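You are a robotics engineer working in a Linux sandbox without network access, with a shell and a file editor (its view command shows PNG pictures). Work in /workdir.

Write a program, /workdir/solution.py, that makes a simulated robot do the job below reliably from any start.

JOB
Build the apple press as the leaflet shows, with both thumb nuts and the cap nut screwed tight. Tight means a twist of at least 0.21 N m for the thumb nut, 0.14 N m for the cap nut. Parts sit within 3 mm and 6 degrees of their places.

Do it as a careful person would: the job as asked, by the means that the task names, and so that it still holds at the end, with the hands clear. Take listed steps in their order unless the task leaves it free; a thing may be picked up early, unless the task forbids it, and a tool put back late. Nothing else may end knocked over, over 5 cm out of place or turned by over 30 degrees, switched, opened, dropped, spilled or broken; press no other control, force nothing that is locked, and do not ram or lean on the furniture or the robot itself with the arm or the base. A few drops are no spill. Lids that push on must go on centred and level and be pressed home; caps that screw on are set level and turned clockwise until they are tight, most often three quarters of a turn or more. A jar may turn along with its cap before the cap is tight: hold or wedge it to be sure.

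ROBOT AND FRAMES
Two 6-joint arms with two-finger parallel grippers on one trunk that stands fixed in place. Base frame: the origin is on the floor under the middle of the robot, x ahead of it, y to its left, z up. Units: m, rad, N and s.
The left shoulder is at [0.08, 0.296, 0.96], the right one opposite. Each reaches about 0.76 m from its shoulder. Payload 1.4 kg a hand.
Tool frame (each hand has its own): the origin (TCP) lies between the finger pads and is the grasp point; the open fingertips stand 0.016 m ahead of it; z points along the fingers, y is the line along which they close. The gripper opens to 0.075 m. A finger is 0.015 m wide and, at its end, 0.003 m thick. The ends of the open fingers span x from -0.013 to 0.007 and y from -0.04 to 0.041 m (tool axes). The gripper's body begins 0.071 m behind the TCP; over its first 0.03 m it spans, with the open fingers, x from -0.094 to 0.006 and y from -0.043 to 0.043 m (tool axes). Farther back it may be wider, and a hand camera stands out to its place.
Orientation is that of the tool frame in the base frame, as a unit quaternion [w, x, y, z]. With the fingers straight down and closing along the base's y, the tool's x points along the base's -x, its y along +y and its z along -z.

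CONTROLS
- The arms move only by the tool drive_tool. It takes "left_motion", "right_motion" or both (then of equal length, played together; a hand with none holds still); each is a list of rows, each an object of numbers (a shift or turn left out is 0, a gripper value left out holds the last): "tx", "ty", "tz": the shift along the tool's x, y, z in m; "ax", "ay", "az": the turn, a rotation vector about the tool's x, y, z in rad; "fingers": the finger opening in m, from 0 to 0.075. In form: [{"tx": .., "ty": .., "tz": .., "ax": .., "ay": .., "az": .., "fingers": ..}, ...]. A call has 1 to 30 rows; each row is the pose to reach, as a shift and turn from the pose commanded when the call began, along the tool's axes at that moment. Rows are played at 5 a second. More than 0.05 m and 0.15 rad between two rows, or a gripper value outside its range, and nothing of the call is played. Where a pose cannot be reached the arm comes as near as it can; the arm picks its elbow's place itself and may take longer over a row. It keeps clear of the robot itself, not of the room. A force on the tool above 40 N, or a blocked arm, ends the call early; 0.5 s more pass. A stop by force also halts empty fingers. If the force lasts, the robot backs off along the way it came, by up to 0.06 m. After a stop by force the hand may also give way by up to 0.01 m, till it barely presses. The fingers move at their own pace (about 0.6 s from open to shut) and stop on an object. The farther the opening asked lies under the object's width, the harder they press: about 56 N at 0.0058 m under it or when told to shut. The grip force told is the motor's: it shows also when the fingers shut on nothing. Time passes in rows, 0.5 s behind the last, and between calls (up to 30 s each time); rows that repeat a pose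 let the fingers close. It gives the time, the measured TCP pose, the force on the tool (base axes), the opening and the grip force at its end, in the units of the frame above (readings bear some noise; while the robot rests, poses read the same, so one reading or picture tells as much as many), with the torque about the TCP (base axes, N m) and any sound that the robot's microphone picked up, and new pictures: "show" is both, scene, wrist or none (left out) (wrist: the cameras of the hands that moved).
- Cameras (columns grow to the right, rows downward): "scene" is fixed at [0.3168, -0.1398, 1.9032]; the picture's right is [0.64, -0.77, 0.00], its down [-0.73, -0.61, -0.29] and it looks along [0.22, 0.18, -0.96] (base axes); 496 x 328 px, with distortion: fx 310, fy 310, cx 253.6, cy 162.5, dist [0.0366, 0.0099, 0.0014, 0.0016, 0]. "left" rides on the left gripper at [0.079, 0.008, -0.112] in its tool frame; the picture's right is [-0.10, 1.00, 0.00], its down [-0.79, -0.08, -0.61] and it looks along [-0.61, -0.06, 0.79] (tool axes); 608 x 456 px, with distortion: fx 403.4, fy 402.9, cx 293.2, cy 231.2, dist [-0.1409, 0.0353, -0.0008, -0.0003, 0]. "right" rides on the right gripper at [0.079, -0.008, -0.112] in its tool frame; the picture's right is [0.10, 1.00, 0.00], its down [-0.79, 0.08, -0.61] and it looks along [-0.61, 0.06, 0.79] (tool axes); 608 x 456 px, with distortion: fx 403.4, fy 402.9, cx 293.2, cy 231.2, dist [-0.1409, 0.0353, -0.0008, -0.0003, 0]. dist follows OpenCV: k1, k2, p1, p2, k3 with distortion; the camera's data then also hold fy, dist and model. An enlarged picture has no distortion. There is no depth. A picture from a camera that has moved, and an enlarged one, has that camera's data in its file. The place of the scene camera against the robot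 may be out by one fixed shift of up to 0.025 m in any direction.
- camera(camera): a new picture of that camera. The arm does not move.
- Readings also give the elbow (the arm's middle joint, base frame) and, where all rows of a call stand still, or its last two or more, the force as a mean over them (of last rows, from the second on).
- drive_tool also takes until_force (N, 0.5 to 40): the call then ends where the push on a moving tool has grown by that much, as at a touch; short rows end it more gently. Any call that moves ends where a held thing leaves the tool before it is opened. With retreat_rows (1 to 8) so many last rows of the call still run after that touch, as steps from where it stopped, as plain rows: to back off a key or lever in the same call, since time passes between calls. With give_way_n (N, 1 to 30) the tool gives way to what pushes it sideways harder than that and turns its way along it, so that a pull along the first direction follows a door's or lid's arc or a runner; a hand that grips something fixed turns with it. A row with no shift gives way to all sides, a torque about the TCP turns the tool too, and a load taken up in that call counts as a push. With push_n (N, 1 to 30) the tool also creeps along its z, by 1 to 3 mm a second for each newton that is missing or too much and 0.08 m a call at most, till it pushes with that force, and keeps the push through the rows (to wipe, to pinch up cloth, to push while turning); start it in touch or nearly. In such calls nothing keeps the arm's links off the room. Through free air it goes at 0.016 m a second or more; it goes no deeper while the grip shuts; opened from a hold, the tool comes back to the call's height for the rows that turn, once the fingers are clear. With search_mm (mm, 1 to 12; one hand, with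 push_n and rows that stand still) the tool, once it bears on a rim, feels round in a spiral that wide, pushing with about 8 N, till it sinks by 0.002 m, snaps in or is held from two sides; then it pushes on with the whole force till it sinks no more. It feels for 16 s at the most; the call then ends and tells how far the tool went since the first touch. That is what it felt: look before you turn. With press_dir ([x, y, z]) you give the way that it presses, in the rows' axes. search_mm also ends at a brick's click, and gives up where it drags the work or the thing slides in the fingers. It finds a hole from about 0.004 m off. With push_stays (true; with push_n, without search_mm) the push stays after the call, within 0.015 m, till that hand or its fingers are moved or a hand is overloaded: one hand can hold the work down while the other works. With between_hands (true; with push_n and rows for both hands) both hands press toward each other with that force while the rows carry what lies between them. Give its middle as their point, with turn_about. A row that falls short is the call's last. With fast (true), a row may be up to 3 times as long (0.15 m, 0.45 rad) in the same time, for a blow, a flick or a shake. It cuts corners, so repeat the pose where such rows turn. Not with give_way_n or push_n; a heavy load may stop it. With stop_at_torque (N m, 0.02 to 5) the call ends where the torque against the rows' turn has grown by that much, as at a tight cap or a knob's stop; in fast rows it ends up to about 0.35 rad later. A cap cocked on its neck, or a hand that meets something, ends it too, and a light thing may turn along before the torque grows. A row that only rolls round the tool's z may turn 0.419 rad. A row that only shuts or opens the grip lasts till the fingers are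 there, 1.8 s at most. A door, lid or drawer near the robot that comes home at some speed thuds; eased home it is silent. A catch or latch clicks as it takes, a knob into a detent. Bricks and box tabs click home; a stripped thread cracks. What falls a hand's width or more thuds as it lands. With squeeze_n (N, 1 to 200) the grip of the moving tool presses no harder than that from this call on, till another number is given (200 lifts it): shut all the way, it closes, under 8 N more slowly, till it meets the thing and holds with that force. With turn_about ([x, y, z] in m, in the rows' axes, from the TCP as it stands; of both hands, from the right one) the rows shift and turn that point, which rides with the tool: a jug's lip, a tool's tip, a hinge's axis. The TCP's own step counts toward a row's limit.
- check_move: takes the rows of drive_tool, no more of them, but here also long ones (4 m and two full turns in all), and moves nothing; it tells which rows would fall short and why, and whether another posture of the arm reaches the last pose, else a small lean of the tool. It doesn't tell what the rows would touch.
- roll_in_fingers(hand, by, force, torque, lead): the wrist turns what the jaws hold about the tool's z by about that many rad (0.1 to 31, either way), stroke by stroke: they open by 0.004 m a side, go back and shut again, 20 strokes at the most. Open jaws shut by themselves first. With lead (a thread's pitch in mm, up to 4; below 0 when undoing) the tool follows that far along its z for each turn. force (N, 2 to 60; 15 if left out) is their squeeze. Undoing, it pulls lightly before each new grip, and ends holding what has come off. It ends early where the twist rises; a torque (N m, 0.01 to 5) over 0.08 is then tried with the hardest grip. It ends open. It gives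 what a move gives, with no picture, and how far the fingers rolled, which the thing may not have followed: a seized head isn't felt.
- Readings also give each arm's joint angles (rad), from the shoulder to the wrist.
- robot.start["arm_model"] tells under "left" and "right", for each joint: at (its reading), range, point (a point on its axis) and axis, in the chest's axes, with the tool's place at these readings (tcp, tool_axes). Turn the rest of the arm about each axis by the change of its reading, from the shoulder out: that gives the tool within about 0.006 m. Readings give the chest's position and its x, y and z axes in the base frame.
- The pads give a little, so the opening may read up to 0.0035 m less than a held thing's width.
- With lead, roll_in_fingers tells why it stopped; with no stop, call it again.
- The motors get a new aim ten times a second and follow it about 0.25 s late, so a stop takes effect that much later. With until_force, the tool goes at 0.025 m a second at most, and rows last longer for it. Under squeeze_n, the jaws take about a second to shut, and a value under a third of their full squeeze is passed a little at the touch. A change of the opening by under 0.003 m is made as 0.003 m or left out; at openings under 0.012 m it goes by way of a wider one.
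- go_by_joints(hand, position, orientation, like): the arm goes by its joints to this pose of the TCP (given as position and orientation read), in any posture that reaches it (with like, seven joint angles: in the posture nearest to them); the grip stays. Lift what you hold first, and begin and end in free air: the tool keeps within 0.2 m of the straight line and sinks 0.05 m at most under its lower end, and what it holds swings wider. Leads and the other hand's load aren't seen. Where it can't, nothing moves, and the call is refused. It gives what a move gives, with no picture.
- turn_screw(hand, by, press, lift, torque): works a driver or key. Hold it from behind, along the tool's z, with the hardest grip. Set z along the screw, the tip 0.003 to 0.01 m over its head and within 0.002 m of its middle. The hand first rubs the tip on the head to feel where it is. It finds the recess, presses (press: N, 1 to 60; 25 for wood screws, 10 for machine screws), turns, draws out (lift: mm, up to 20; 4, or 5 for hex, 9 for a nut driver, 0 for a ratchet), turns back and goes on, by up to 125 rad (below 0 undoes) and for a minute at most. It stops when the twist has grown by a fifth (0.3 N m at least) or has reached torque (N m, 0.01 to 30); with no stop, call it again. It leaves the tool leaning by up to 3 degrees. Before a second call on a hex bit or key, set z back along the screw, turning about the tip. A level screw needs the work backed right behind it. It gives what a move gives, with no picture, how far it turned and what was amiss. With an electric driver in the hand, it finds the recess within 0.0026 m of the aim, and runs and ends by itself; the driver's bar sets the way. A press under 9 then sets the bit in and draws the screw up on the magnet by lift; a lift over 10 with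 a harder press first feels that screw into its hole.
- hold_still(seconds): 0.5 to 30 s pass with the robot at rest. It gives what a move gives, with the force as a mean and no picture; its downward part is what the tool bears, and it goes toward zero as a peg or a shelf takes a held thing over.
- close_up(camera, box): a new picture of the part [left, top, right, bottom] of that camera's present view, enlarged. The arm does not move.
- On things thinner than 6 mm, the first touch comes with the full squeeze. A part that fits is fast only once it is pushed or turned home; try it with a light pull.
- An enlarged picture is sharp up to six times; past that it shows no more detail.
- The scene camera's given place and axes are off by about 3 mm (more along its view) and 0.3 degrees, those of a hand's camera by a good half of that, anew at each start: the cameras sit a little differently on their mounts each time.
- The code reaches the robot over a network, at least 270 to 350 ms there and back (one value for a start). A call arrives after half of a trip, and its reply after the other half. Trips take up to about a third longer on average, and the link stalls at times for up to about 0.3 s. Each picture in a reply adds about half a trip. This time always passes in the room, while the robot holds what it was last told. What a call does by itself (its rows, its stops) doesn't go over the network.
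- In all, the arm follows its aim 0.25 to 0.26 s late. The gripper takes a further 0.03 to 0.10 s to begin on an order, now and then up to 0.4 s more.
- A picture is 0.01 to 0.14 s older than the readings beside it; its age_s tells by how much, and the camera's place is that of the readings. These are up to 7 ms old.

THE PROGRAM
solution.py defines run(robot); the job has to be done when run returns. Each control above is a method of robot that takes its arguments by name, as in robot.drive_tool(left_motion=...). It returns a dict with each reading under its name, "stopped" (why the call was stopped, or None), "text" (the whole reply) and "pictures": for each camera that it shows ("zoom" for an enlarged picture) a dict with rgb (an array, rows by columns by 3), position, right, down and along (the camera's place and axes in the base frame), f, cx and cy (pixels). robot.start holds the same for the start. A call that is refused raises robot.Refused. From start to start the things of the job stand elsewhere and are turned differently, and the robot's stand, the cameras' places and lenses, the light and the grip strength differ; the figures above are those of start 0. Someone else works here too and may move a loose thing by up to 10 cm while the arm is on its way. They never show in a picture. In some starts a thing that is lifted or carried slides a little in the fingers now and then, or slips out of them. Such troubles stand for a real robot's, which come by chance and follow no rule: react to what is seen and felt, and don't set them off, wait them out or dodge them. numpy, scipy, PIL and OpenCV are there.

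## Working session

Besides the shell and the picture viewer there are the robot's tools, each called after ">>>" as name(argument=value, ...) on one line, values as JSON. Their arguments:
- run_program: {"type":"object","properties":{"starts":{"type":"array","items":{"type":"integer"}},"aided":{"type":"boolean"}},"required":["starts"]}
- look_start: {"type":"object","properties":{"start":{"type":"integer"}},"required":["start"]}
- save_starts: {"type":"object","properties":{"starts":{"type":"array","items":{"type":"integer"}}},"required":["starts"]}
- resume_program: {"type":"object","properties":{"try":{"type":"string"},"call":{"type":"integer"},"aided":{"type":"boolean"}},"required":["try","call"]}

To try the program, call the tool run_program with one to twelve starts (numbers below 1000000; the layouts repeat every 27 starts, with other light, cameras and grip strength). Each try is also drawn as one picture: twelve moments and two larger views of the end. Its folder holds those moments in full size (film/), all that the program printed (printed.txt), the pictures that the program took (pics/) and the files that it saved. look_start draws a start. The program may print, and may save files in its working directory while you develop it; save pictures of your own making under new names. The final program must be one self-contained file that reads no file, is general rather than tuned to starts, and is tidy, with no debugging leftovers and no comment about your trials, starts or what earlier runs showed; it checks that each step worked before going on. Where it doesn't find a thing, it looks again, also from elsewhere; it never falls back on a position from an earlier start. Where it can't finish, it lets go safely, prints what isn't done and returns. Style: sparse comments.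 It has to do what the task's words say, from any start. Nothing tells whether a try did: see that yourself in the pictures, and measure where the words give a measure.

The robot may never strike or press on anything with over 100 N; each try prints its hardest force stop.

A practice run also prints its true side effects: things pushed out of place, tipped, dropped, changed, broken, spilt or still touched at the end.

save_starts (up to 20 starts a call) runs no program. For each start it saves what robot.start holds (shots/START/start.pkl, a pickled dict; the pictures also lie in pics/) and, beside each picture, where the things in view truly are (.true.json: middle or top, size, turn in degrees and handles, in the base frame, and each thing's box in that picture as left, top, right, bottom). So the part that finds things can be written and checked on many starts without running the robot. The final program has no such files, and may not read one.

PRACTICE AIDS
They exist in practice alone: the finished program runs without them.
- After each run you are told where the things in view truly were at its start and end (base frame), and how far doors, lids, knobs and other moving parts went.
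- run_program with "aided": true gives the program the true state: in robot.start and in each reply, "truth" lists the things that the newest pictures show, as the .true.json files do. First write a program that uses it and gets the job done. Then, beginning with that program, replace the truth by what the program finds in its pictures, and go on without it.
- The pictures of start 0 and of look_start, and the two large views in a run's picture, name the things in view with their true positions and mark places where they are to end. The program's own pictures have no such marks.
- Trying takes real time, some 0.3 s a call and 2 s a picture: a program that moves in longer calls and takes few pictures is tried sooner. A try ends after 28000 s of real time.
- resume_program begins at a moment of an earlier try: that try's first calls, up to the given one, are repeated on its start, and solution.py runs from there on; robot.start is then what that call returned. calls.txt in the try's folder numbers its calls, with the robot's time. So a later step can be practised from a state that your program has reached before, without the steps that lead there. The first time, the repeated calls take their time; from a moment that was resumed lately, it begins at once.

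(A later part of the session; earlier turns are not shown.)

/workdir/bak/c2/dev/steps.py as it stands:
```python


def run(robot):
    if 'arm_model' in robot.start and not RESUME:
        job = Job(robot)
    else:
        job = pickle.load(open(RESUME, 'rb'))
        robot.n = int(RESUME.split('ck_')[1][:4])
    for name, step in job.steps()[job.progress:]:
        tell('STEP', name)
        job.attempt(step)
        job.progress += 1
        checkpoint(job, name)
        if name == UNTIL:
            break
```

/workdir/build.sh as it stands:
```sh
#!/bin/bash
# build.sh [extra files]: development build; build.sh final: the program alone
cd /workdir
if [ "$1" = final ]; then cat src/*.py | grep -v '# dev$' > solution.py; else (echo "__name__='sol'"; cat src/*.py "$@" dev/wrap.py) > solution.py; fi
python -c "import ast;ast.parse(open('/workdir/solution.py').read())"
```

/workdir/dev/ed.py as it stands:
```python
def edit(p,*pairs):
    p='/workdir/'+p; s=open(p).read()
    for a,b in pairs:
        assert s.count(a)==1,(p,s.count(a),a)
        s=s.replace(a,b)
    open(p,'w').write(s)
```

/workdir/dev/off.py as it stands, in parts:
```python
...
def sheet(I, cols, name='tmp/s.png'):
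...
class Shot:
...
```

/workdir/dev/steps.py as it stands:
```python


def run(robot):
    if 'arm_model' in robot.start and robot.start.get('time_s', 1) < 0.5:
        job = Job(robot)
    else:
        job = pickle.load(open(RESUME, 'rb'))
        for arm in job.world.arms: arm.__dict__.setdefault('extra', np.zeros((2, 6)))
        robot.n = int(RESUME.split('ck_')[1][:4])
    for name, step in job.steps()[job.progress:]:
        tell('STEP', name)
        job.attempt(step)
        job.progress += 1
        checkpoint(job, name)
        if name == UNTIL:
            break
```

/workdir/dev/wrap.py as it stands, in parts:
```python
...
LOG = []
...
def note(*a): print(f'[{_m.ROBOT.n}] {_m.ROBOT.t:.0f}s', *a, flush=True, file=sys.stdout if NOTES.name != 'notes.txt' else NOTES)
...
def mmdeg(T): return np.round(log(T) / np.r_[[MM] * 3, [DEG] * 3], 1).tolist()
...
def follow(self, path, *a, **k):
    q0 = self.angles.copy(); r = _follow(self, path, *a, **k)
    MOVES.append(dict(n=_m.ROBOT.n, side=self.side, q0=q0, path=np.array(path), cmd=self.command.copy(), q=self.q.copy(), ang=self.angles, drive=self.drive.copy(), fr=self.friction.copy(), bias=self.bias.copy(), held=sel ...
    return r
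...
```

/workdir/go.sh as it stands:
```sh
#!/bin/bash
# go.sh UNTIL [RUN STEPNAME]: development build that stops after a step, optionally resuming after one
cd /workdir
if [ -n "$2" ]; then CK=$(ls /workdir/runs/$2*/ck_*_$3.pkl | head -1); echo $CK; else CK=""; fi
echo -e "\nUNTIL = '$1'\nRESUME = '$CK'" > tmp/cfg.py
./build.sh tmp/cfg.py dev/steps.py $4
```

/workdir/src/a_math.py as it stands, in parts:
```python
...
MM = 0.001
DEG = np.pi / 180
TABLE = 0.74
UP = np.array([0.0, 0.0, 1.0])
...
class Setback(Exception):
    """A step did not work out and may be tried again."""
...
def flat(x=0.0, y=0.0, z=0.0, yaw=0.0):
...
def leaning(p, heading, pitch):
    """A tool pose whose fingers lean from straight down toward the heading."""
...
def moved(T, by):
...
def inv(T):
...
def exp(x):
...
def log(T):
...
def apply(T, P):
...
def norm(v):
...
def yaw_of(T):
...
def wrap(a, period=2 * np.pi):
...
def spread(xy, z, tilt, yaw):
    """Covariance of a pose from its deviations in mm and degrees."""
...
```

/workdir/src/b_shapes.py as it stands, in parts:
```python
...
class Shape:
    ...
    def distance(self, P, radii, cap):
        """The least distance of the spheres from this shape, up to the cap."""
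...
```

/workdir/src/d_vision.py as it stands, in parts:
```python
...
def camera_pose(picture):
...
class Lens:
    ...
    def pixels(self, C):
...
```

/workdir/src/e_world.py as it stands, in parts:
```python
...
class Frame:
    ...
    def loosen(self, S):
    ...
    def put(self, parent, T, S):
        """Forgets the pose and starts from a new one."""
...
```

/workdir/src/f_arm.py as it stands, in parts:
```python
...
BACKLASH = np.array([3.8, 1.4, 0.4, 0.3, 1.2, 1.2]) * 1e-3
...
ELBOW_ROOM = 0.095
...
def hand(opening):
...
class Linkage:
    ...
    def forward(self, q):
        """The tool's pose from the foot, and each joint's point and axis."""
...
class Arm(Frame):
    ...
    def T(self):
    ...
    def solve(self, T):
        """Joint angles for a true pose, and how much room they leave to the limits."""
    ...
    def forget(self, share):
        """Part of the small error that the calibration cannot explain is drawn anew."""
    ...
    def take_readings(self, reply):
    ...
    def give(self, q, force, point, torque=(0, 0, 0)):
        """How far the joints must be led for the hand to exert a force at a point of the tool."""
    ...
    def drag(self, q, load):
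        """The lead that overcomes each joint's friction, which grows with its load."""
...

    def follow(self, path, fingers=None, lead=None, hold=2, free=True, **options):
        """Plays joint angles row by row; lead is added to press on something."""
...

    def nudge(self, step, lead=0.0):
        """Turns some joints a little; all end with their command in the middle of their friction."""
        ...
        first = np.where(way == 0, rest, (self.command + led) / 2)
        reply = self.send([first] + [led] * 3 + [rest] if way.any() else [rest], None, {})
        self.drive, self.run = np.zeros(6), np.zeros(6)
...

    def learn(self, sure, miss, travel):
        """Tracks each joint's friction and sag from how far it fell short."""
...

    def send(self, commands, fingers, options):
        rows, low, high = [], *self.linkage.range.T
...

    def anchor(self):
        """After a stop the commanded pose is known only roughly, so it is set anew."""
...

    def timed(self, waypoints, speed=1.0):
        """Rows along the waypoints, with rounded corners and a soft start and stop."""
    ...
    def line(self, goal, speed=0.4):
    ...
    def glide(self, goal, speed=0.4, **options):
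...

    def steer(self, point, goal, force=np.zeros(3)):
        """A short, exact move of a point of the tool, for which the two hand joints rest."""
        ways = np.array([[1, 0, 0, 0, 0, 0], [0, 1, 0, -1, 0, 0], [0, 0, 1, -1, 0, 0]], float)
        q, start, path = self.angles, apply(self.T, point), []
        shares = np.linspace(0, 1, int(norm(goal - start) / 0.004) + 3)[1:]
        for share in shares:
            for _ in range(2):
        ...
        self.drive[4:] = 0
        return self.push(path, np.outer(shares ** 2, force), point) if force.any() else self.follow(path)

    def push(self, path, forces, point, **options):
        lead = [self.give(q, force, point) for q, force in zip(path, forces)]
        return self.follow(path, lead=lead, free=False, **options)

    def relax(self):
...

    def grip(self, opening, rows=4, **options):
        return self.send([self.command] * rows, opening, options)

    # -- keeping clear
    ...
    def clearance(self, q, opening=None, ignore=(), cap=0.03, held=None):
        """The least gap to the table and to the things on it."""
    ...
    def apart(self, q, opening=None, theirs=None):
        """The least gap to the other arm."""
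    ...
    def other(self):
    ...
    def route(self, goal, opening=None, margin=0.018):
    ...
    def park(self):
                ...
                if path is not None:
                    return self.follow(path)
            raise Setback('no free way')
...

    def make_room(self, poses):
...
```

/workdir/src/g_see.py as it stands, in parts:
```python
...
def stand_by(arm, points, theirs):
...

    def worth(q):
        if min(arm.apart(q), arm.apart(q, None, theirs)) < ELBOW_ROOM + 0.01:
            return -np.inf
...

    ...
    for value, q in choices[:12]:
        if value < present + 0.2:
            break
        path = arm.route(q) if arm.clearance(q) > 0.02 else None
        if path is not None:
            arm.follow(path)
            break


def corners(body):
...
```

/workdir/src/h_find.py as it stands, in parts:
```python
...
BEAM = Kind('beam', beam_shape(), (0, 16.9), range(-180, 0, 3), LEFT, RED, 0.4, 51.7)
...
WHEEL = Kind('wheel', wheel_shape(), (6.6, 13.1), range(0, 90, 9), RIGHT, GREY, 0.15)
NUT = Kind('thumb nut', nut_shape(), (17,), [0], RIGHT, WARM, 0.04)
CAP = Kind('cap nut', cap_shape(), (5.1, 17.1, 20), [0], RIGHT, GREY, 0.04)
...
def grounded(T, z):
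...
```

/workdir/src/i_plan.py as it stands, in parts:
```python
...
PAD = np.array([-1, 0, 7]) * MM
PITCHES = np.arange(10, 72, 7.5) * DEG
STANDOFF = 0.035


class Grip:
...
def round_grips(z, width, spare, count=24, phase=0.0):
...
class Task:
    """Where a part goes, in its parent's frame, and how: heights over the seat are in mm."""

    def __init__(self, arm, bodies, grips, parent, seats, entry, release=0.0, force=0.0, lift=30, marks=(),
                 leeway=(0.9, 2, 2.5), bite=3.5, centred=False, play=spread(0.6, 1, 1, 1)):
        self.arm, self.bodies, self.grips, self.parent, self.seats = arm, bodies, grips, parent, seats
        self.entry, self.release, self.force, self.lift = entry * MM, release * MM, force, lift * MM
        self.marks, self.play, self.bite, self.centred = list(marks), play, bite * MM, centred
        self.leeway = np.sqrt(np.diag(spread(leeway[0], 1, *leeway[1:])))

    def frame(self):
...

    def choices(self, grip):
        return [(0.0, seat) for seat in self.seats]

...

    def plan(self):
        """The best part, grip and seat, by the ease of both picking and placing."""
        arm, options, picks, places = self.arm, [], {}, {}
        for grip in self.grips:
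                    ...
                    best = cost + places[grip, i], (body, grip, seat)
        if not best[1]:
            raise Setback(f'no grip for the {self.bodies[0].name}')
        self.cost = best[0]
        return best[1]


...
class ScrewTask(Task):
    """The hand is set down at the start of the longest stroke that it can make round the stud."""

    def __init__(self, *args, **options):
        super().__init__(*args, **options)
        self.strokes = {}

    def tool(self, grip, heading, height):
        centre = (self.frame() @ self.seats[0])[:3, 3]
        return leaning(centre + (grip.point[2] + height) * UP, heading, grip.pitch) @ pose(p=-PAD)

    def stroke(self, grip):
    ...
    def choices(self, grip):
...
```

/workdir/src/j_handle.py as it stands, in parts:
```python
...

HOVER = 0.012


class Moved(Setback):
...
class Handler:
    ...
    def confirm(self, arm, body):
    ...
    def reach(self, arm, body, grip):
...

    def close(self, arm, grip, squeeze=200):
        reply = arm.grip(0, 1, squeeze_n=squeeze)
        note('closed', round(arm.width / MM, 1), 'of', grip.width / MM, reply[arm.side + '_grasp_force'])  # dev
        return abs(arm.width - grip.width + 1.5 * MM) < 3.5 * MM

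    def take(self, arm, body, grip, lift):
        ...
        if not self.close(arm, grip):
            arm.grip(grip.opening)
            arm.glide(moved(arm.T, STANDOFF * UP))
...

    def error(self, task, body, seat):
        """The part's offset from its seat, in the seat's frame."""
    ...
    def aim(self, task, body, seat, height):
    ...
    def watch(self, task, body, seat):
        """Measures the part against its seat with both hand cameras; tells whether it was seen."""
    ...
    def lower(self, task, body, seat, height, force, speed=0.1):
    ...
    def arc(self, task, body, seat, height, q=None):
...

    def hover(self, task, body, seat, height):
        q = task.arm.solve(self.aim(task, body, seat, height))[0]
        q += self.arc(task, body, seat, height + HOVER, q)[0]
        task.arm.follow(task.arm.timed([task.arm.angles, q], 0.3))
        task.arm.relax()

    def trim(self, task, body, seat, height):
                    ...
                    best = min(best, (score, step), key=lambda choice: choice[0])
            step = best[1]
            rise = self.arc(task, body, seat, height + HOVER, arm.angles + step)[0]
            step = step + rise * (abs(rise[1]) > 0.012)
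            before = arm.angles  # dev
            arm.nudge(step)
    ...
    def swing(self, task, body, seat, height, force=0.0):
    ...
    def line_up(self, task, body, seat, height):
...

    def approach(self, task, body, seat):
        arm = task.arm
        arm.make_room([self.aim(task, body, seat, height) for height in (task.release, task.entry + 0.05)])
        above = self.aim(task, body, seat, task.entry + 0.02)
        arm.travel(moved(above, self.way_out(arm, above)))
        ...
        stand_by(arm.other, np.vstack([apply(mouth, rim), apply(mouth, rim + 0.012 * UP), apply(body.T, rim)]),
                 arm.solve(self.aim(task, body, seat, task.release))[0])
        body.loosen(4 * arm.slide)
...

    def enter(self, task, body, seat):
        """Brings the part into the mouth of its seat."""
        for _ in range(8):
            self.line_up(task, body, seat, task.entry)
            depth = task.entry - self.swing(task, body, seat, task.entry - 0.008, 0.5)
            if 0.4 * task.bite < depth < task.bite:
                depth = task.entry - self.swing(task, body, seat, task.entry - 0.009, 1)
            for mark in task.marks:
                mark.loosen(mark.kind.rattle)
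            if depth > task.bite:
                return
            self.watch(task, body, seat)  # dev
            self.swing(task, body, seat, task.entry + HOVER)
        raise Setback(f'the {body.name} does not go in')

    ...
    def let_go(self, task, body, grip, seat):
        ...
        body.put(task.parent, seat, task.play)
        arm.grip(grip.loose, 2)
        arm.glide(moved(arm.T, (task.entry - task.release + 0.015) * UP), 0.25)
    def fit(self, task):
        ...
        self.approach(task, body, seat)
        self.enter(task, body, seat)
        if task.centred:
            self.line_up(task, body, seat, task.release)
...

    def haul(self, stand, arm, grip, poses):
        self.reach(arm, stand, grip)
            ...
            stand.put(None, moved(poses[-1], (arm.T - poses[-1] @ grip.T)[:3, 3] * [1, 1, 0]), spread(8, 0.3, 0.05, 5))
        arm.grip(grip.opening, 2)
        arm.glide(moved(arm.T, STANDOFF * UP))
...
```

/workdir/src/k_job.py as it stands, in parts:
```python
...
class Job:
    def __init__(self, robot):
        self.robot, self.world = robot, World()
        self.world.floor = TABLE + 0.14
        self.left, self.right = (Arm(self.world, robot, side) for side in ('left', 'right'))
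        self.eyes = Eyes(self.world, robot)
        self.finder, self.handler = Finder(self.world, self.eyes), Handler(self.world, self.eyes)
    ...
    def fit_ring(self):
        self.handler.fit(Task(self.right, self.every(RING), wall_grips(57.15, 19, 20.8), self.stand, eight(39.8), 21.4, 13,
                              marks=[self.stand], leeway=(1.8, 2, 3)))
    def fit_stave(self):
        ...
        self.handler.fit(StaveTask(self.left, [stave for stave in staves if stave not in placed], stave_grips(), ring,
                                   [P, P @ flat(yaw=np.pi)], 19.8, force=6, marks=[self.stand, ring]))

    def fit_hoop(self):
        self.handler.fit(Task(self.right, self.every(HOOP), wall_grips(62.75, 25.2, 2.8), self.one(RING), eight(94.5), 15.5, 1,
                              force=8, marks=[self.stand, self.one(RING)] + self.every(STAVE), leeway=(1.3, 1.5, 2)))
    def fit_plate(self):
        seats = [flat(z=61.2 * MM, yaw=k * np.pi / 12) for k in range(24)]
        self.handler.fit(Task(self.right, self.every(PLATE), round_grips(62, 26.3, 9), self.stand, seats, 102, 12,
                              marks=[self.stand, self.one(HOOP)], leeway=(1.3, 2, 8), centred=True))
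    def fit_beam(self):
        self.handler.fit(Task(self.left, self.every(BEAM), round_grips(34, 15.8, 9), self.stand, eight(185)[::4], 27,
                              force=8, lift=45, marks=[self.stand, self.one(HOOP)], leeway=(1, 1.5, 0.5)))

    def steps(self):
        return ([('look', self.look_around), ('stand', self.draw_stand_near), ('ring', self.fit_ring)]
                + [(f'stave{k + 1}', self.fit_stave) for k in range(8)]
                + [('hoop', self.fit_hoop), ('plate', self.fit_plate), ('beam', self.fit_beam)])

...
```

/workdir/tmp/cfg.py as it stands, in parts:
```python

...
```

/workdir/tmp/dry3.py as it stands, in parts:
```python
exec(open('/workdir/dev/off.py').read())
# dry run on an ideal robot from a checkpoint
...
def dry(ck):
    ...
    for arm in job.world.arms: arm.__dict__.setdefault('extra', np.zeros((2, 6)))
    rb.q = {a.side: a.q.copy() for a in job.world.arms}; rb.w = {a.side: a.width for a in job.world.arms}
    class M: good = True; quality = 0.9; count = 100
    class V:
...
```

```bash
cd /workdir && cat > tmp/e.py <<'E'
import sys; sys.path.insert(0,'/workdir/dev')
from ed import edit
s=open('/workdir/src/f_arm.py').read()
a=s.index("    def follow(self"); b=s.index("    def nudge(self")
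s=s[:a]+'''    def commands(self, start, path, lead=None):
        """What to ask of the joints so that they keep to a path; lead is added to press on something."""
        rows = []
        for k, (q, step) in enumerate(zip(path, np.diff([start] + list(path), axis=0))):
            self.drive = np.clip(self.drive + step / 0.0015, -1, 1)
            self.run = np.where(self.run * self.drive < 0, 0, self.run) + step
            load = self.load(q) + (0 if lead is None else lead[k])
            rows.append(q + load + BACKLASH * self.drive + self.drag(q, load) * (self.friction * self.drive + self.bias))
        return rows

    def follow(self, path, fingers=None, lead=None, hold=2, **options):
        steps, rows = np.diff([self.angles] + list(path), axis=0), self.commands(self.angles, path, lead)
        reply = self.send(rows + rows[-1:] * hold, fingers, **options)
        if lead is None and not reply['stopped'] and np.abs(path[-1] - self.angles).max() > 0.02:
            reply = self.send(rows[-1:] * 2)
        travel, sure = np.abs(steps).sum(), (self.run * self.drive > 0.012) & (np.abs(self.drive) == 1)
        self.forget(np.r_[0.1 if travel < 0.2 and sure[0] else 0.6, [1 - np.exp(-travel / 0.5) * 0.95] * 5])
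        self.extra *= np.exp(-travel)
        if lead is None and not self.adrift:
            self.play = np.where(sure, self.drive, self.play)
            miss = (path[-1] - self.angles) / self.drag(path[-1], self.load(path[-1]))
            self.learn(sure & (np.abs(steps.sum(0)) > 0.004), miss, travel)
        return reply

'''+s[b:]
a=s.index("    def send(self"); b=s.index("    def anchor(self")
s=s[:a]+'''    def send(self, commands, fingers=None, **options):
        rows, openings, (low, high) = [], [], self.linkage.range.T
        for q, opening in zip(commands, np.broadcast_to(fingers, len(commands))):
            last, q = rows[-1] if rows else self.command, np.clip(q, low - 0.02, high)
            step = log(inv(self.linkage.forward(last)[0]) @ self.linkage.forward(q)[0])
            n = int(max(norm(step[:3]) / 0.047, norm(step[3:]) / 0.14) / (3 if options.get('fast') else 1)) + 1
            rows += list(np.linspace(last, q, n + 1)[1:])
            openings += [{} if opening is None else {'fingers': float(opening)}] * n
        for i in range(0, len(rows), 30):
            origin = inv(self.linkage.forward(self.command)[0])
            motion = [dict(zip(('tx', 'ty', 'tz', 'ax', 'ay', 'az'), map(float, log(origin @ self.linkage.forward(q)[0]))),
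                           **opening) for q, opening in zip(rows[i:i + 30], openings[i:])]
            reply = self.robot.drive_tool(**{self.side + '_motion': motion}, **options)
            self.command = rows[i:i + 30][-1]
            self.world.take_readings(reply)
            if reply['stopped']:
                for arm in self.world.arms:
                    arm.command, arm.drive, arm.adrift = arm.q.copy(), np.zeros(6), True
            elif self.side + ' hand out of reach' in reply['text']:
                self.command = self.q + self.drag(self.q, 0) * (self.friction * self.drive + self.bias)
                reply['stopped'], self.adrift = 'fell short', True
            if reply['stopped']:
                break
        return reply

'''+s[b:]
open('/workdir/src/f_arm.py','w').write(s)
edit('src/f_arm.py',
("[rest] if way.any() else [rest], None, {})", "[rest] if way.any() else [rest])"),
("""        lead = [self.give(q, force, point) for q, force in zip(path, forces)]
        return self.follow(path, lead=lead, free=False, **options)
""", """        return self.follow(path, lead=self.leads(path, forces, point), **options)

    def leads(self, path, forces, point):
        return [self.give(q, force, point) for q, force in zip(path, np.broadcast_to(forces, (len(path), 3)))]
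"""),
("""    def grip(self, opening, rows=4, **options):
        return self.send([self.command] * rows, opening, options)
""", """    def grip(self, opening):
        return self.send([self.command], opening)
"""),
("""    def steer(self, point, goal, force=np.zeros(3)):
        \"\"\"A short, exact move of a point of the tool, for which the two hand joints rest.\"\"\"
""", """    def steer(self, point, goal):
        \"\"\"A short move of a point of the tool, for which the two hand joints rest.\"\"\"
"""),
("        shares = np.linspace(0, 1, int(norm(goal - start) / 0.004) + 3)[1:]\n        for share in shares:", "        for share in np.linspace(0, 1, int(norm(goal - start) / 0.004) + 3)[1:]:"),
("        return self.push(path, np.outer(shares ** 2, force), point) if force.any() else self.follow(path)", "        return self.follow(path)"),
)
edit('dev/wrap.py', ("free=k.get('free', True)", "free=k.get('lead') is None"))
edit('src/j_handle.py',
("""    def close(self, arm, grip, squeeze=200):
        reply = arm.grip(0, 1, squeeze_n=squeeze)
""", """    def close(self, arm, grip):
        reply = arm.grip(0)
"""),
("arm.grip(grip.loose, 2)", "arm.grip(grip.loose)"),
("arm.grip(grip.opening, 2)", "arm.grip(grip.opening)"),
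("""    def hover(self, task, body, seat, height):
        q = task.arm.solve(self.aim(task, body, seat, height))[0]
        q += self.arc(task, body, seat, height + HOVER, q)[0]
""", """    def hover(self, task, body, seat, height):
        task.arm.anchor()
        q = task.arm.solve(self.aim(task, body, seat, height))[0]
        q += self.arc(task, body, seat, task.over(height), q)[0]
"""),
("""            step = best[1]
            rise = self.arc(task, body, seat, height + HOVER, arm.angles + step)[0]
            step = step + rise * (abs(rise[1]) > 0.012)
""", """            rise = self.arc(task, body, seat, task.over(height), arm.angles + best[1])[0]
            step = best[1] + rise * (abs(rise[1]) > task.over(height) - height)
"""),
("""    def enter(self, task, body, seat):
        \"\"\"Brings the part into the mouth of its seat.\"\"\"
        for _ in range(8):
            self.line_up(task, body, seat, task.entry)
            depth = task.entry - self.swing(task, body, seat, task.entry - 0.008, 0.5)
            if 0.4 * task.bite < depth < task.bite:
                depth = task.entry - self.swing(task, body, seat, task.entry - 0.009, 1)
            for mark in task.marks:
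                mark.loosen(mark.kind.rattle)
            if depth > task.bite:
                return
            self.watch(task, body, seat)  # dev
            self.swing(task, body, seat, task.entry + HOVER)
""", """    def enter(self, task, body, seat, mouth):
        \"\"\"Brings the part past a height at which it can catch.\"\"\"
        for _ in range(8):
            self.line_up(task, body, seat, mouth)
            depth = mouth - self.swing(task, body, seat, mouth - 0.008, 0.5)
            if 0.4 * BITE < depth < BITE:
                depth = mouth - self.swing(task, body, seat, mouth - 0.009, 1)
            for mark in task.marks:
                mark.loosen(mark.kind.rattle)
            if depth > BITE:
                return
            self.watch(task, body, seat)  # dev
            self.swing(task, body, seat, task.over(mouth))
"""),
("HOVER = 0.012\n", "BITE = 3.5 * MM\n"),
("""        self.enter(task, body, seat)
""", """        for mouth in task.mouths:
            self.enter(task, body, seat, mouth)
"""),
("""    def haul(self""", """    def set_down(self, task):
        body, grip, seat = task.plan()
        note('set down', body.name, f'cost {task.cost:.1f} pitch {grip.pitch / DEG:.0f}', mmdeg(seat))  # dev
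        self.take(task.arm, body, grip, task.lift)
        task.arm.travel(self.aim(task, body, seat, 0.02))
        self.lower(task, body, seat, 0, task.force, 0.2)
        self.let_go(task, body, grip, grounded(body.T, seat[2, 3]))
        self.confirm(task.arm, body)

    def haul(self"""),
)
edit('src/i_plan.py',
("STANDOFF = 0.035\n", "STANDOFF = 0.035\nHOVER = 0.012\n"),
("seats, entry, release=0.0", "seats, mouths, release=0.0"),
("bite=3.5, ", ""),
("        self.entry, self.release, self.force, self.lift = entry * MM, release * MM, force, lift * MM\n",
 "        self.mouths, self.release, self.force, self.lift = np.array(mouths) * MM, release * MM, force, lift * MM\n        self.entry = self.mouths[0]\n"),
("self.marks, self.play, self.bite, self.centred = list(marks), play, bite * MM, centred", "self.marks, self.play, self.centred = list(marks), play, centred"),
("    def choices(self, grip):\n        return [(0.0", "    def over(self, height):\n        \"\"\"Where the part waits above a height, without leaving a mouth that it has passed.\"\"\"\n        return min([height + HOVER] + [mouth - 0.005 for mouth in self.mouths if mouth > height])\n\n    def choices(self, grip):\n        return [(0.0"),
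("""    def __init__(self, *args, **options):
        super().__init__(*args, **options)
        self.strokes = {}
""", """    def __init__(self, *args, thread, torque, **options):
        super().__init__(*args, leeway=(0.8, 2, 12), **options)
        self.thread, self.torque, self.strokes = thread * MM, torque, {}

    @property
    def stud(self):
        return (self.frame() @ self.seats[0])[:3, 3]
"""),
("""        centre = (self.frame() @ self.seats[0])[:3, 3]
        return leaning(centre + (grip""", """        return leaning(self.stud + (grip"""),
)
open('/workdir/src/j_screw.py','w').write('''

# ---------------------------------------------------------------- screwing

FRICTION_TORQUE = 0.2


class Screwing:
    """Puts a nut on its stud and turns it home, stroke by stroke, with a leaning hand."""

    def __init__(self, handler, task):
        self.handler, self.task, self.arm = handler, task, task.arm
        self.nut, self.grip, self.seat = task.plan()
        self.first, self.last = task.stroke(self.grip)
        self.span = self.first - self.last
        note('screw', self.nut.name, f'cost {task.cost:.1f} pitch {self.grip.pitch / DEG:.0f}', self.first / DEG, self.last / DEG)  # dev

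    def twist(self, angle, speed, **options):
        """Turns the hand, as it stands, clockwise round the stud."""
        arm, stud = self.arm, self.task.stud
        path = arm.timed([arm.solve(flat(*stud, -a) @ flat(*-stud) @ arm.T)[0] for a in np.linspace(0, angle, 14)], speed)
        reply = arm.push(path, -2 * UP, PAD, hold=1, fast=speed > 1, **options)
        note('  twist', round(angle / DEG), reply['stopped'], reply[arm.side + '_wrist_torque'])  # dev
        return reply

    def sweep(self, start, end, heights, speed=3.3):
        headings, heights = np.linspace(start, end, 11), np.interp(np.arange(11), [0, 2, 8, 10], heights)
        return self.arm.timed([self.arm.solve(self.task.tool(self.grip, a, z))[0] for a, z in zip(headings, heights)], speed)

    def way_back(self, start, height):
        return self.sweep(start, self.first, height + np.array([0, 4, 4, 0]) * MM)

    def regrip(self, height):
        """Opens the fingers and takes them back to where a stroke begins."""
        arm = self.arm
        arm.grip(self.grip.opening)
        arm.anchor()
        heading = self.first + wrap(yaw_of(arm.T) - np.pi / 2 - yaw_of(self.task.tool(self.grip, self.first, 0)) + np.pi / 2)
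        arm.follow(self.way_back(heading, height), hold=1, fast=True)

    def catch(self):
        """Sets the nut on, gives it one stroke, and tries with a light pull whether the thread has it."""
        handler, task, placing = self.handler, self.task, (self.task, self.nut, self.seat)
        handler.take(self.arm, self.nut, self.grip, task.lift)
        handler.approach(*placing)
        for _ in range(6):
            handler.line_up(*placing, task.entry)
            handler.swing(*placing, task.entry - 0.006, 1)
            self.twist(self.span, 1.6)
            if handler.swing(*placing, task.entry + 0.009) < task.entry + 0.003:
                self.arm.held = None
                return
            self.arm.glide(handler.aim(*placing, task.entry + 0.02), 1)
        raise Setback(f'the {self.nut.name} does not catch its thread')

    def gauge(self, height):
        """Measures how far the nut still stands over its seat."""
        self.nut.put(self.task.parent, flat(z=height) @ self.seat, spread(0.4, 2, 0.5, 0.01))
        if not self.handler.watch(self.task, self.nut, self.seat):
            raise Moved(self.nut)
        return self.handler.error(self.task, self.nut, self.seat)[2]

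    def spin(self, height):
        """One quick stroke and back, from open fingers to open fingers."""
        arm = self.arm
        forth, back = self.sweep(self.first, self.last, [height] * 4), self.way_back(self.last, height)
        forth = [arm.command] + arm.commands(arm.angles, forth, arm.leads(forth, -1 * UP, PAD))
        back = forth[-1:] + arm.commands(arm.solve(self.task.tool(self.grip, self.last, height))[0], back)
        reply = arm.send(forth + back, [0] * len(forth) + [self.grip.opening] * len(back), fast=True)
        note('  spin', round(height / MM, 1), ((arm.T - self.task.tool(self.grip, self.first, height))[:3, 3] / MM).round(1), f'real {LOG[-1][3]:.0f}')  # dev
        if reply['stopped']:
            self.regrip(height)

    def run_down(self):
        height, step = self.task.entry - 1.5 * MM, self.task.thread * self.span / (2 * np.pi)
        self.regrip(height)
        height = self.gauge(height)
        for _ in range(6):
            strokes = int(min(height - 1.0 * MM, 5 * MM) / step)
            if strokes < 1:
                return height
            for k in range(strokes):
                self.spin(height - k * step)
            self.arm.forget(0.9)
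            height = self.gauge(height - strokes * step)
        raise Setback(f'the {self.nut.name} does not go down')

    def tighten(self):
        """Turns till the torque stops the hand, then measures the twist in small steps."""
        arm, snug = self.arm, False
        for _ in range(int(5 * np.pi / self.span) + 2):
            if not self.handler.close(arm, self.grip):
                raise Moved(self.nut)
            for _ in range(4 * snug):
                if self.twist(7 * DEG, 0.5)[arm.side + '_wrist_torque'][2] > self.task.torque + FRICTION_TORQUE:
                    return
            reply = self.twist(self.span - 28 * DEG * snug, 2, stop_at_torque=self.task.torque + 0.1)
            snug = bool(reply['stopped']) or reply[arm.side + '_wrist_torque'][2] > FRICTION_TORQUE
            self.regrip(0.5 * MM)
        raise Setback(f'the {self.nut.name} does not get tight')

    def run(self):
        self.catch()
        self.run_down()
        self.tighten()
        self.arm.grip(self.grip.opening)
        self.arm.glide(moved(self.arm.T, 0.03 * UP))
        if self.gauge(0.5 * MM) > 2.5 * MM:
            raise Setback(f'the {self.nut.name} is stuck above its seat')
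''')
edit('src/j_screw.py', ("wrap(yaw_of(arm.T) - np.pi / 2 - yaw_of(self.task.tool(self.grip, self.first, 0)) + np.pi / 2)", "wrap(yaw_of(arm.T) - yaw_of(self.task.tool(self.grip, self.first, 0)))"))
edit('src/k_job.py',
("eight(39.8), 21.4, 13", "eight(39.8), [21.4], 13"),
("19.8, force=6", "[19.8], force=6"),
("eight(94.5), 15.5, 1", "eight(94.5), [15.5], 1"),
("seats, 102, 12", "seats, [102], 12"),
("[::4], 27,", "[::4], [27],"),
("""    def steps(self):""", """    def loose(self, kind):
        return [body for body in self.every(kind) if not body.parent]

    def nut_task(self, arm):
        stud = max((flat(x, 0, 203 * MM) for x in (-98.5 * MM, 98.5 * MM)), key=lambda T: arm.sign * (self.stand.T @ T)[1, 3])
        return ScrewTask(arm, self.loose(NUT), round_grips(12, 29.5, 9), self.stand, [stud], [9], thread=1.5, torque=0.21,
                         marks=[self.stand, self.one(BEAM)])

    def pass_nut(self):
        \"\"\"Brings a nut within the left arm's reach.\"\"\"
        if norm((self.loose(NUT)[0].T[:3, 3] - self.left.linkage.foot)[:2]) > 0.46:
            self.handler.set_down(Task(self.right, self.loose(NUT), round_grips(12, 29.5, 9, 8), None,
                                       self.free_places(NUT, 24), [10], force=1, play=spread(2.5, 0.3, 0.05, 0.01)))

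    def free_places(self, kind, yaws):
        \"\"\"Poses at the clearest spot of the table that both arms reach.\"\"\"
        def room(spot):
            P = np.array([[*spot, TABLE + z] for z in (0.01, 0.04, 0.08)])
            return min(body.shape.distance(apply(inv(body.T), P), np.zeros(3), 0.08) for body in self.world.bodies)
        x, y = max(product((0.34, 0.36, 0.38), np.arange(-0.06, 0.13, 0.02)), key=lambda s: room(s) - 0.1 * abs(s[1] - 0.06))
        return [flat(x, y, TABLE, k * 2 * np.pi / yaws) for k in range(yaws)]

    def fit_wheel(self):
        beam = self.one(BEAM)
        self.handler.fit(Task(self.right, self.every(WHEEL), round_grips(12.5, 32, 5, 4, np.pi / 4), beam, eight(48)[::2],
                              [23.2, 13], force=4, marks=[self.stand, beam], leeway=(0.7, 2, 2.5)))

    def fit_cap(self):
        beam = self.one(BEAM)
        Screwing(self.handler, ScrewTask(self.right, self.every(CAP), round_grips(12, 26.2, 9), beam, [flat(z=62 * MM)], [9],
                                         thread=1.25, torque=0.14, marks=[self.stand, beam, self.one(WHEEL)])).run()

    def steps(self):"""),
("('beam', self.fit_beam)])", "('beam', self.fit_beam),\n                   ('nut1', lambda: Screwing(self.handler, self.nut_task(self.right)).run()), ('pass', self.pass_nut),\n                   ('nut2', lambda: Screwing(self.handler, self.nut_task(self.left)).run()),\n                   ('wheel', self.fit_wheel), ('cap', self.fit_cap)])"),
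)
E
python tmp/e.py; sed -i "s/    class M: good/    Screwing.gauge = lambda self, h: (self.nut.put(self.task.parent, flat(z=h) @ self.seat, spread(1, 1, 1, 1)), h)[1]\n    Screwing.tighten = lambda self: None\n    osw = Handler.swing\n    Handler.swing = lambda self, task, *a: min(osw(self, task, *a), task.entry if isinstance(task, ScrewTask) else 9)\n    class M: good/" tmp/dry3.py; ./go.sh cap 027_start3 beam;  python tmp/dry3.py 027_start3 beam 5 2>&1 | grep -v 'drive_tool\|spin\|error\|trim' | cut -c1-160
```

```text
/workdir/runs/027_start3/ck_0432_beam.pkl
[0] 0s STEP nut1
[0] 0s screw thumb nut cost 4.6 pitch 32 85.71912032612545 -34.280879673874544
[2] 0s reach miss [ 0.  -0.6  1. ] [0.0, 0.0, 0.1]
[3] 0s closed 28.5 of 29.5 0
[6] 0s   stand by -0.67 [np.float64(1.38), np.float64(1.26), np.float64(1.11), np.float64(1.03)]
[10] 0s   swung to 3.0 1 [-0.1, 0.1, 0.1, 1.0, 0.4, 0.0]
[11] 0s   twist 120 None [0, 0, 0]
[12] 0s   swung to 18.0 0.0 [-0.3, 3.9, 18.4, 2.1, -2.8, -119.8]
cpu 4.336264406
[29] 0s STEP pass
[29] 0s set down thumb nut cost 1.6 pitch 32 [340.0, 80.0, 740.0, 0.0, 0.0, 60.0]
[31] 0s reach miss [ 0.1 -0.5  1. ] [0.0, -0.0, 0.1]
[32] 0s closed 28.5 of 29.5 0
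[36] 0s   lowered to 0.0 1 [-4.1, 0.3, -3.8, 0.1, 0.9, -0.0] [0, 0, 0]
cpu 5.828484111
[39] 0s STEP nut2
[39] 0s screw thumb nut cost 4.9 pitch 40 37.30137757393072 -82.69862242606926
[42] 0s reach miss [-0.  -0.1  1. ] [0.0, -0.0, 0.0]
[43] 0s closed 28.5 of 29.5 0
[45] 0s   stand by -0.7 [np.float64(1.03), -inf, -inf, -inf]
[49] 0s   swung to 3.0 1 [0.3, -0.3, 0.1, 0.1, -1.1, 0.0]
[50] 0s   twist 120 None [0, 0, 0]
[51] 0s   swung to 18.0 0.0 [3.9, -1.1, 18.4, -3.2, -1.7, -119.6]
cpu 3.879048082999999
[68] 0s STEP wheel
[68] 0s plan wheel cost 1.1 pitch 40 width 32.0 [0.    0.    0.013]
[70] 0s reach miss [-0. -0.  1.] [0.0, -0.0, 0.0]
[71] 0s closed 31.0 of 32.0 0
[74] 0s   stand by -0.58 [np.float64(0.3), np.float64(0.25), -inf, -inf]
[78] 0s   swung to 15.2 0.5 [0.6, -0.9, 12.6, 0.9, 0.6, 0.0]
[81] 0s   swung to 5.0 0.5 [0.4, -0.7, 2.5, 0.9, 0.6, 0.0]
[82] 0s   lowered to 0.0 4 [-5.3, 7.8, -16.8, 2.7, 1.8, 0.0] [0, 0, 0]
cpu 1.8242567119999986
[85] 0s STEP cap
[85] 0s screw cap nut cost 6.6 pitch 48 85.15296894053552 -14.847031059464491
[87] 0s reach miss [ 0.  -0.2  1. ] [0.0, 0.0, 0.0]
[88] 0s closed 25.2 of 26.2 0
[90] 0s   stand by 1.2 [np.float64(1.51), np.float64(1.48), np.float64(1.37), np.float64(1.31)]
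[94] 0s   swung to 3.0 1 [0.4, -0.5, -0.5, 0.8, 0.8, -0.1]
[95] 0s   twist 100 None [0, 0, 0]
[96] 0s   swung to 18.0 0.0 [-4.9, 5.0, 18.5, 2.5, -0.8, -99.6]
cpu 3.9409942870000023
```

```bash
cd /workdir && cat > tmp/e.py <<'E'
import sys; sys.path.insert(0,'/workdir/dev')
from ed import edit
edit('src/g_see.py',
("        if min(arm.apart(q), arm.apart(q, None, theirs)) < ELBOW_ROOM + 0.01:", "        if min(arm.apart(q, None, their) for their in [None] + theirs) < ELBOW_ROOM + 0.01:"),
("""        if value < present + 0.2:
            break
        path = arm.route(q) if arm.clearance(q) > 0.02 else None
        if path is not None:
            arm.follow(path)
            break
""", """        if value <= present + 0.2:
            break
        path = arm.route(q) if arm.clearance(q) > 0.02 else None
        if path is not None:
            arm.follow(path)
            break
"""))
edit('src/j_handle.py',
("""    def approach(self, task, body, seat):
        arm = task.arm
        arm.make_room([self.aim(task, body, seat, height) for height in (task.release, task.entry + 0.05)])
""", """    def approach(self, task, body, seat, *later):
        arm, later = task.arm, [self.aim(task, body, seat, task.release), *later]
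        arm.make_room(later + [self.aim(task, body, seat, task.entry + 0.05)])
"""),
("                 arm.solve(self.aim(task, body, seat, task.release))[0])", "                 [arm.solve(T)[0] for T in later])"))
edit('src/j_screw.py',
("        handler.approach(*placing)", "        handler.approach(*placing, *(task.tool(self.grip, a, 0) for a in np.linspace(self.first, self.last, 4)))"))
E
python tmp/e.py; ./go.sh cap 027_start3 beam; cat > tmp/h5.py <<'E'
exec(open('/workdir/dev/off.py').read())
I=[]
for s in range(0,27,2):
    p=Shot(s).start['pictures']['scene']; L=Lens(p); T=inv(camera_pose(p))
    x,y=np.meshgrid(np.arange(0.1,0.6,0.002),np.arange(-0.3,0.3,0.002),indexing='ij')
    uv=L.pixels(apply(T,np.dstack([x,y,x*0+TABLE]))).astype(np.float32)
    im=cv2.remap((255*(p['rgb'][:,:,::-1]/255.)**0.7).astype(np.uint8),uv[...,0],uv[...,1],cv2.INTER_LINEAR)
    for xx in (0.2,0.3,0.4): cv2.line(im,(0,int((xx-0.1)/0.002)),(300,int((xx-0.1)/0.002)),(0,255,0),1)
    I.append(im[::-1,::-1])
sheet(I,5)
E
python tmp/h5.py
```

```text
/workdir/runs/027_start3/ck_0432_beam.pkl
```

View /workdir/tmp/s.png

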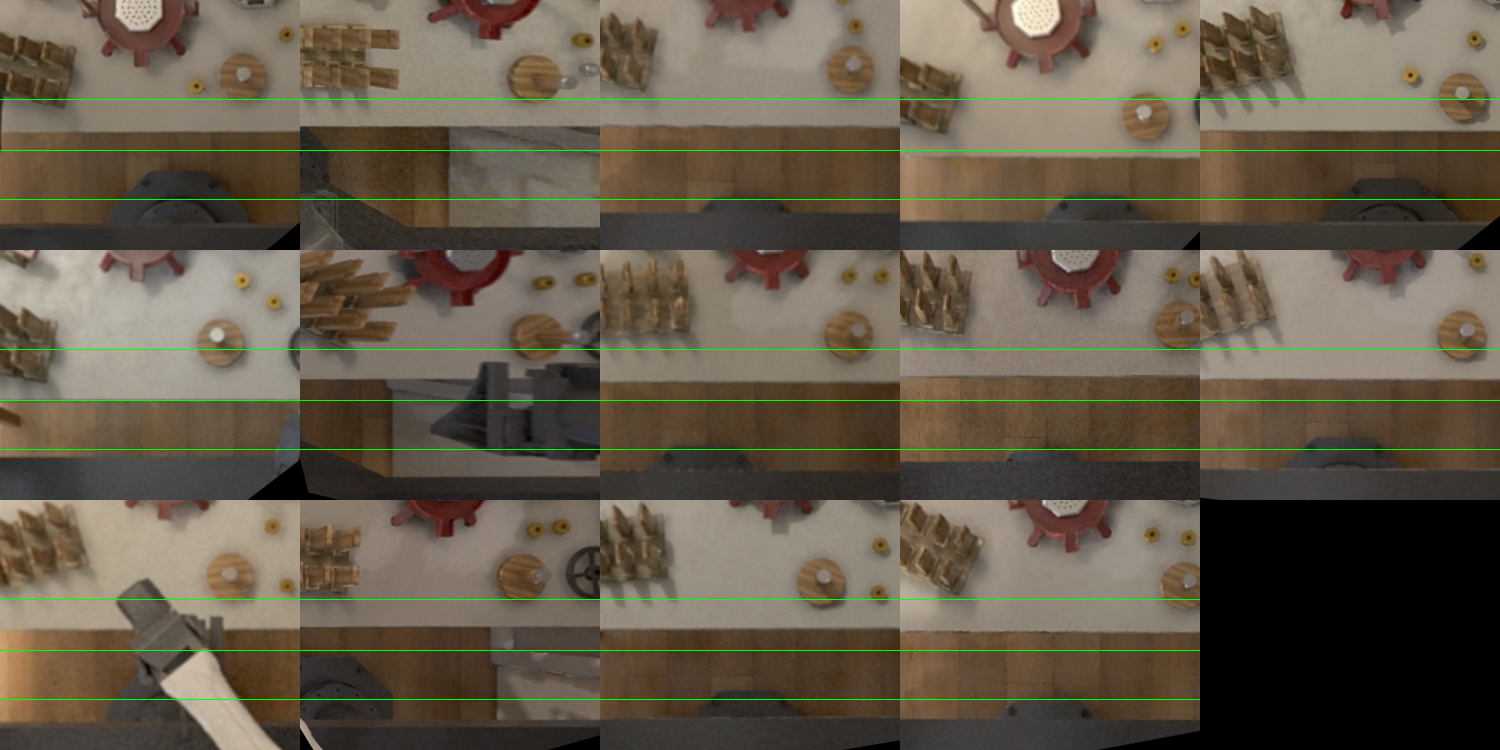

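```bash
cd /workdir && cat > tmp/e.py <<'E'
import sys; sys.path.insert(0,'/workdir/dev')
from ed import edit
s=open('/workdir/src/k_job.py').read()
a=s.index("    def nut_task(self"); b=s.index("    def fit_wheel(self")
s=s[:a]+'''    def fit_nut(self, arm):
        stud = max((flat(x, 0, 203 * MM) for x in (-98.5 * MM, 98.5 * MM)), key=lambda T: arm.sign * (self.stand.T @ T)[1, 3])
        nut = max(self.loose(NUT), key=lambda nut: norm(nut.T[:3, 3] - arm.other.linkage.foot))
        task = ScrewTask(arm, [nut], round_grips(12, 29.5, 9), self.stand, [stud], [9], thread=1.5, torque=0.21,
                         marks=[self.stand, self.one(BEAM)])
        if not task.feasible(9):
            self.hand_over(task, nut)
        Screwing(self.handler, task).run()

    def hand_over(self, task, body):
        """The other arm sets the part down where the task's arm can take it."""
        home, arm = body.rel, task.arm.other
        for x, y in self.free_spots(body):
            body.rel = moved(home, [x, y, 0] - home[:3, 3] * [1, 1, 0])
            seats, fine = [body.rel @ flat(yaw=k * np.pi / 12) for k in range(24)], task.feasible(9)
            body.rel = home
            carry = Task(arm, [body], task.grips[::2], None, seats, [10], force=1, play=spread(2.5, 0.3, 0.05, 0.01))
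            if fine and carry.feasible(9):
                return self.handler.set_down(carry)
        raise Setback(f'no place to hand over the {body.name}')

    def free_spots(self, body):
        """Clear places on the table, the handiest for both arms first."""
        def room(spot):
            P = np.array([[*spot, TABLE + z] for z in (0.01, 0.04, 0.08)])
            return min(other.shape.distance(apply(inv(other.T), P), np.zeros(3), 0.2) for other in self.world.bodies
                       if other is not body) - body.shape.radius

        spots = product(self.edge + body.shape.radius + np.arange(0, 0.1, 0.02), np.arange(-0.24, 0.25, 0.02))
        spots = [(max(norm(spot - arm.linkage.foot[:2]) for arm in self.world.arms) - 4 * min(room(spot), 0.03), spot)
                 for spot in spots if room(spot) > 0.012]
        return [spot for _, spot in sorted(spots)[:12]]

'''+s[b:]
open('/workdir/src/k_job.py','w').write(s)
edit('src/k_job.py',
("""('nut1', lambda: Screwing(self.handler, self.nut_task(self.right)).run()), ('pass', self.pass_nut),
                   ('nut2', lambda: Screwing(self.handler, self.nut_task(self.left)).run()),
""", """('nut1', lambda: self.fit_nut(self.right)), ('nut2', lambda: self.fit_nut(self.left)),
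"""),
("        self.world.floor = TABLE\n", "        self.world.floor = TABLE\n        self.edge = min(corners(body)[:, 0].min() for body in self.world.bodies if body is not beam)\n"))
edit('src/i_plan.py',
("""    def plan(self):
        \"\"\"The best part, grip and seat, by the ease of both picking and placing.\"\"\"
""", """    def feasible(self, limit=np.inf):
        self.cost, self.choice = self.search()
        return self.cost < limit

    def plan(self):
        if not self.feasible():
            raise Setback(f'no grip for the {self.bodies[0].name}')
        return self.choice

    def search(self):
        \"\"\"The best part, grip and seat, by the ease of both picking and placing.\"\"\"
"""),
("""        if not best[1]:
            raise Setback(f'no grip for the {self.bodies[0].name}')
        self.cost = best[0]
        return best[1]
""", "        return best\n"))
edit('dev/steps.py', ("        robot.n = int(", "        job.__dict__.setdefault('edge', 0.37)\n        robot.n = int("),
("    for name, step in job.steps()[job.progress:]:\n", "    for name, step in job.steps()[job.progress:]:\n        if name in globals().get('SKIP', ()): continue\n"))
E
python tmp/e.py; sed -i "s/    rb.q = {a.side/    job.__dict__.setdefault('edge', 0.37)\n&/" tmp/dry3.py; ./go.sh cap 027_start3 beam;  python tmp/dry3.py 027_start3 beam 4 2>&1 | grep -v 'drive_tool\|spin\|error\|trim\|swung\|closed\|reach m' | cut -c1-160
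```

```text
/workdir/runs/027_start3/ck_0432_beam.pkl
[0] 0s STEP nut1
[0] 0s screw thumb nut cost 4.6 pitch 32 85.71912032612545 -34.280879673874544
[6] 0s   stand by -0.67 [np.float64(1.26), np.float64(1.11), -inf, -inf]
[11] 0s   twist 120 None [0, 0, 0]
cpu 4.660129226
[29] 0s STEP nut2
[29] 0s set down thumb nut cost 1.6 pitch 32 [386.8, -40.0, 740.0, -0.0, 0.0, 30.0]
[35] 0s   lowered to 0.0 1 [-3.9, -0.6, -3.1, -0.1, 0.8, 0.0] [0, 0, 0]
[38] 0s screw thumb nut cost 4.9 pitch 40 37.30137757393072 -82.69862242606926
[44] 0s   stand by -0.7 [np.float64(0.95), -inf, -inf, -inf]
[49] 0s   twist 120 None [0, 0, 0]
cpu 21.533963599
[67] 0s STEP wheel
[67] 0s plan wheel cost 1.1 pitch 40 width 32.0 [0.    0.    0.013]
[73] 0s   stand by -0.58 [np.float64(0.3), np.float64(0.25), -inf, -inf]
[81] 0s   lowered to 0.0 4 [-5.3, 7.8, -16.8, 2.7, 1.8, 0.0] [0, 0, 0]
cpu 1.0851547589999981
[84] 0s STEP cap
[84] 0s screw cap nut cost 6.6 pitch 48 85.15296894053552 -14.847031059464491
[89] 0s   stand by 1.2 [np.float64(1.2), -inf, -inf, -inf]
[93] 0s   twist 100 None [0, 0, 0]
cpu 2.9633215019999994
```

```bash
cd /workdir && cat > tmp/x5.py <<'E'

SKIP = ('nut1', 'nut2')
_gauge = Screwing.gauge
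def gauge(self, h):
    z = _gauge(self, h)
    note('   truth', [(t['name'], t['centre'], t['yaw'], t['tilt'], t['foot_top_z']) for t in LOG[-2][2].get('truth', []) if t['centre'][2] > 0.94])
    return z
Screwing.gauge = gauge
E
./go.sh cap 027_start3 beam tmp/x5.py
```

```text
/workdir/runs/027_start3/ck_0432_beam.pkl
```

>>> resume_program(try="027_start3", call=432, aided=true)

```text
start 3: the program crashed; ended at 1241 s after 151 calls; force stops 0; side effects: none; picture: runs/033_start3/film.png
truly, at the start (base frame, m): press stand middle [0.612, 0.012, 0.846], turned -94.0 degrees; socket ring middle [0.707, -0.209, 0.75], turned -93.0 degrees; oak stave middle [0.428, 0.347, 0.805], turned -91.0 degrees; oak stave middle [0.498, 0.346, 0.805], turned -91.0 degrees; oak stave middle [0.427, 0.297, 0.805], turned -91.0 degrees; oak stave middle [0.497, 0.296, 0.805], turned -91.0 degrees; oak stave middle [0.496, 0.246, 0.805], turned -91.0 degrees; oak stave middle [0.426, 0.247, 0.805], turned -91.0 degrees; oak stave middle [0.425, 0.197, 0.805], turned -91.0 degrees; oak stave middle [0.495, 0.196, 0.805], turned -91.0 degrees; basket hoop middle [0.715, -0.399, 0.753], turned -78.0 degrees; pressing plate middle [0.42, -0.14, 0.774], turned -97.0 degrees; press beam middle [0.612, 0.325, 0.808], turned -92.0 degrees; hand wheel middle [0.438, -0.34, 0.747], turned -70.0 degrees; thumb nut middle [0.568, -0.198, 0.748], turned -73.0 degrees; thumb nut middle [0.553, -0.286, 0.748], turned -76.0 degrees
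truly, at the end (base frame, m): press stand middle [0.501, 0.012, 0.846], turned -90.0 degrees; socket ring middle [0.512, 0.013, 0.79], turned -90.0 degrees; oak stave middle [0.512, 0.069, 0.835], turned -89.0 degrees; oak stave middle [0.569, 0.013, 0.835], turned -179.0 degrees; oak stave middle [0.472, 0.052, 0.835], turned -44.0 degrees; oak stave middle [0.552, 0.053, 0.835], turned -135.0 degrees; oak stave middle [0.513, -0.044, 0.835], turned -90.0 degrees; oak stave middle [0.456, 0.012, 0.835], turned -180.0 degrees; oak stave middle [0.472, -0.028, 0.835], turned -135.0 degrees; oak stave middle [0.553, -0.027, 0.835], turned -45.0 degrees; basket hoop middle [0.512, 0.011, 0.887], turned -45.0 degrees; pressing plate middle [0.51, 0.011, 0.835], turned -95.0 degrees; press beam middle [0.513, 0.012, 0.943], turned -90.0 degrees; hand wheel middle [0.513, 0.012, 0.982], turned -6.0 degrees; thumb nut middle [0.568, -0.198, 0.748], turned -73.0 degrees; thumb nut middle [0.553, -0.286, 0.748], turned -76.0 degrees
[432] 0s STEP wheel
[467] 858s STEP cap
Traceback (most recent call last):
  File "solution.py", line 2204, in run
    _run(_m.ROBOT)
    ~~~~^^^^^^^^^^
  File "solution.py", line 2128, in run
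    job.attempt(step)
    ~~~~~~~~~~~^^^^^^
  File "solution.py", line 2023, in attempt
    return step()
  File "solution.py", line 2100, in fit_cap
    thread=1.25, torque=0.14, marks=[self.stand, beam, self.one(WHEEL)])).run()
                                                                          ~~~^^
  File "solution.py", line 1919, in run
    self.run_down()
    ~~~~~~~~~~~~~^^
  File "solution.py", line 1901, in run_down
    raise Setback(f'the {self.nut.name} does not go down')
sol.Setback: the cap nut does not go down
```

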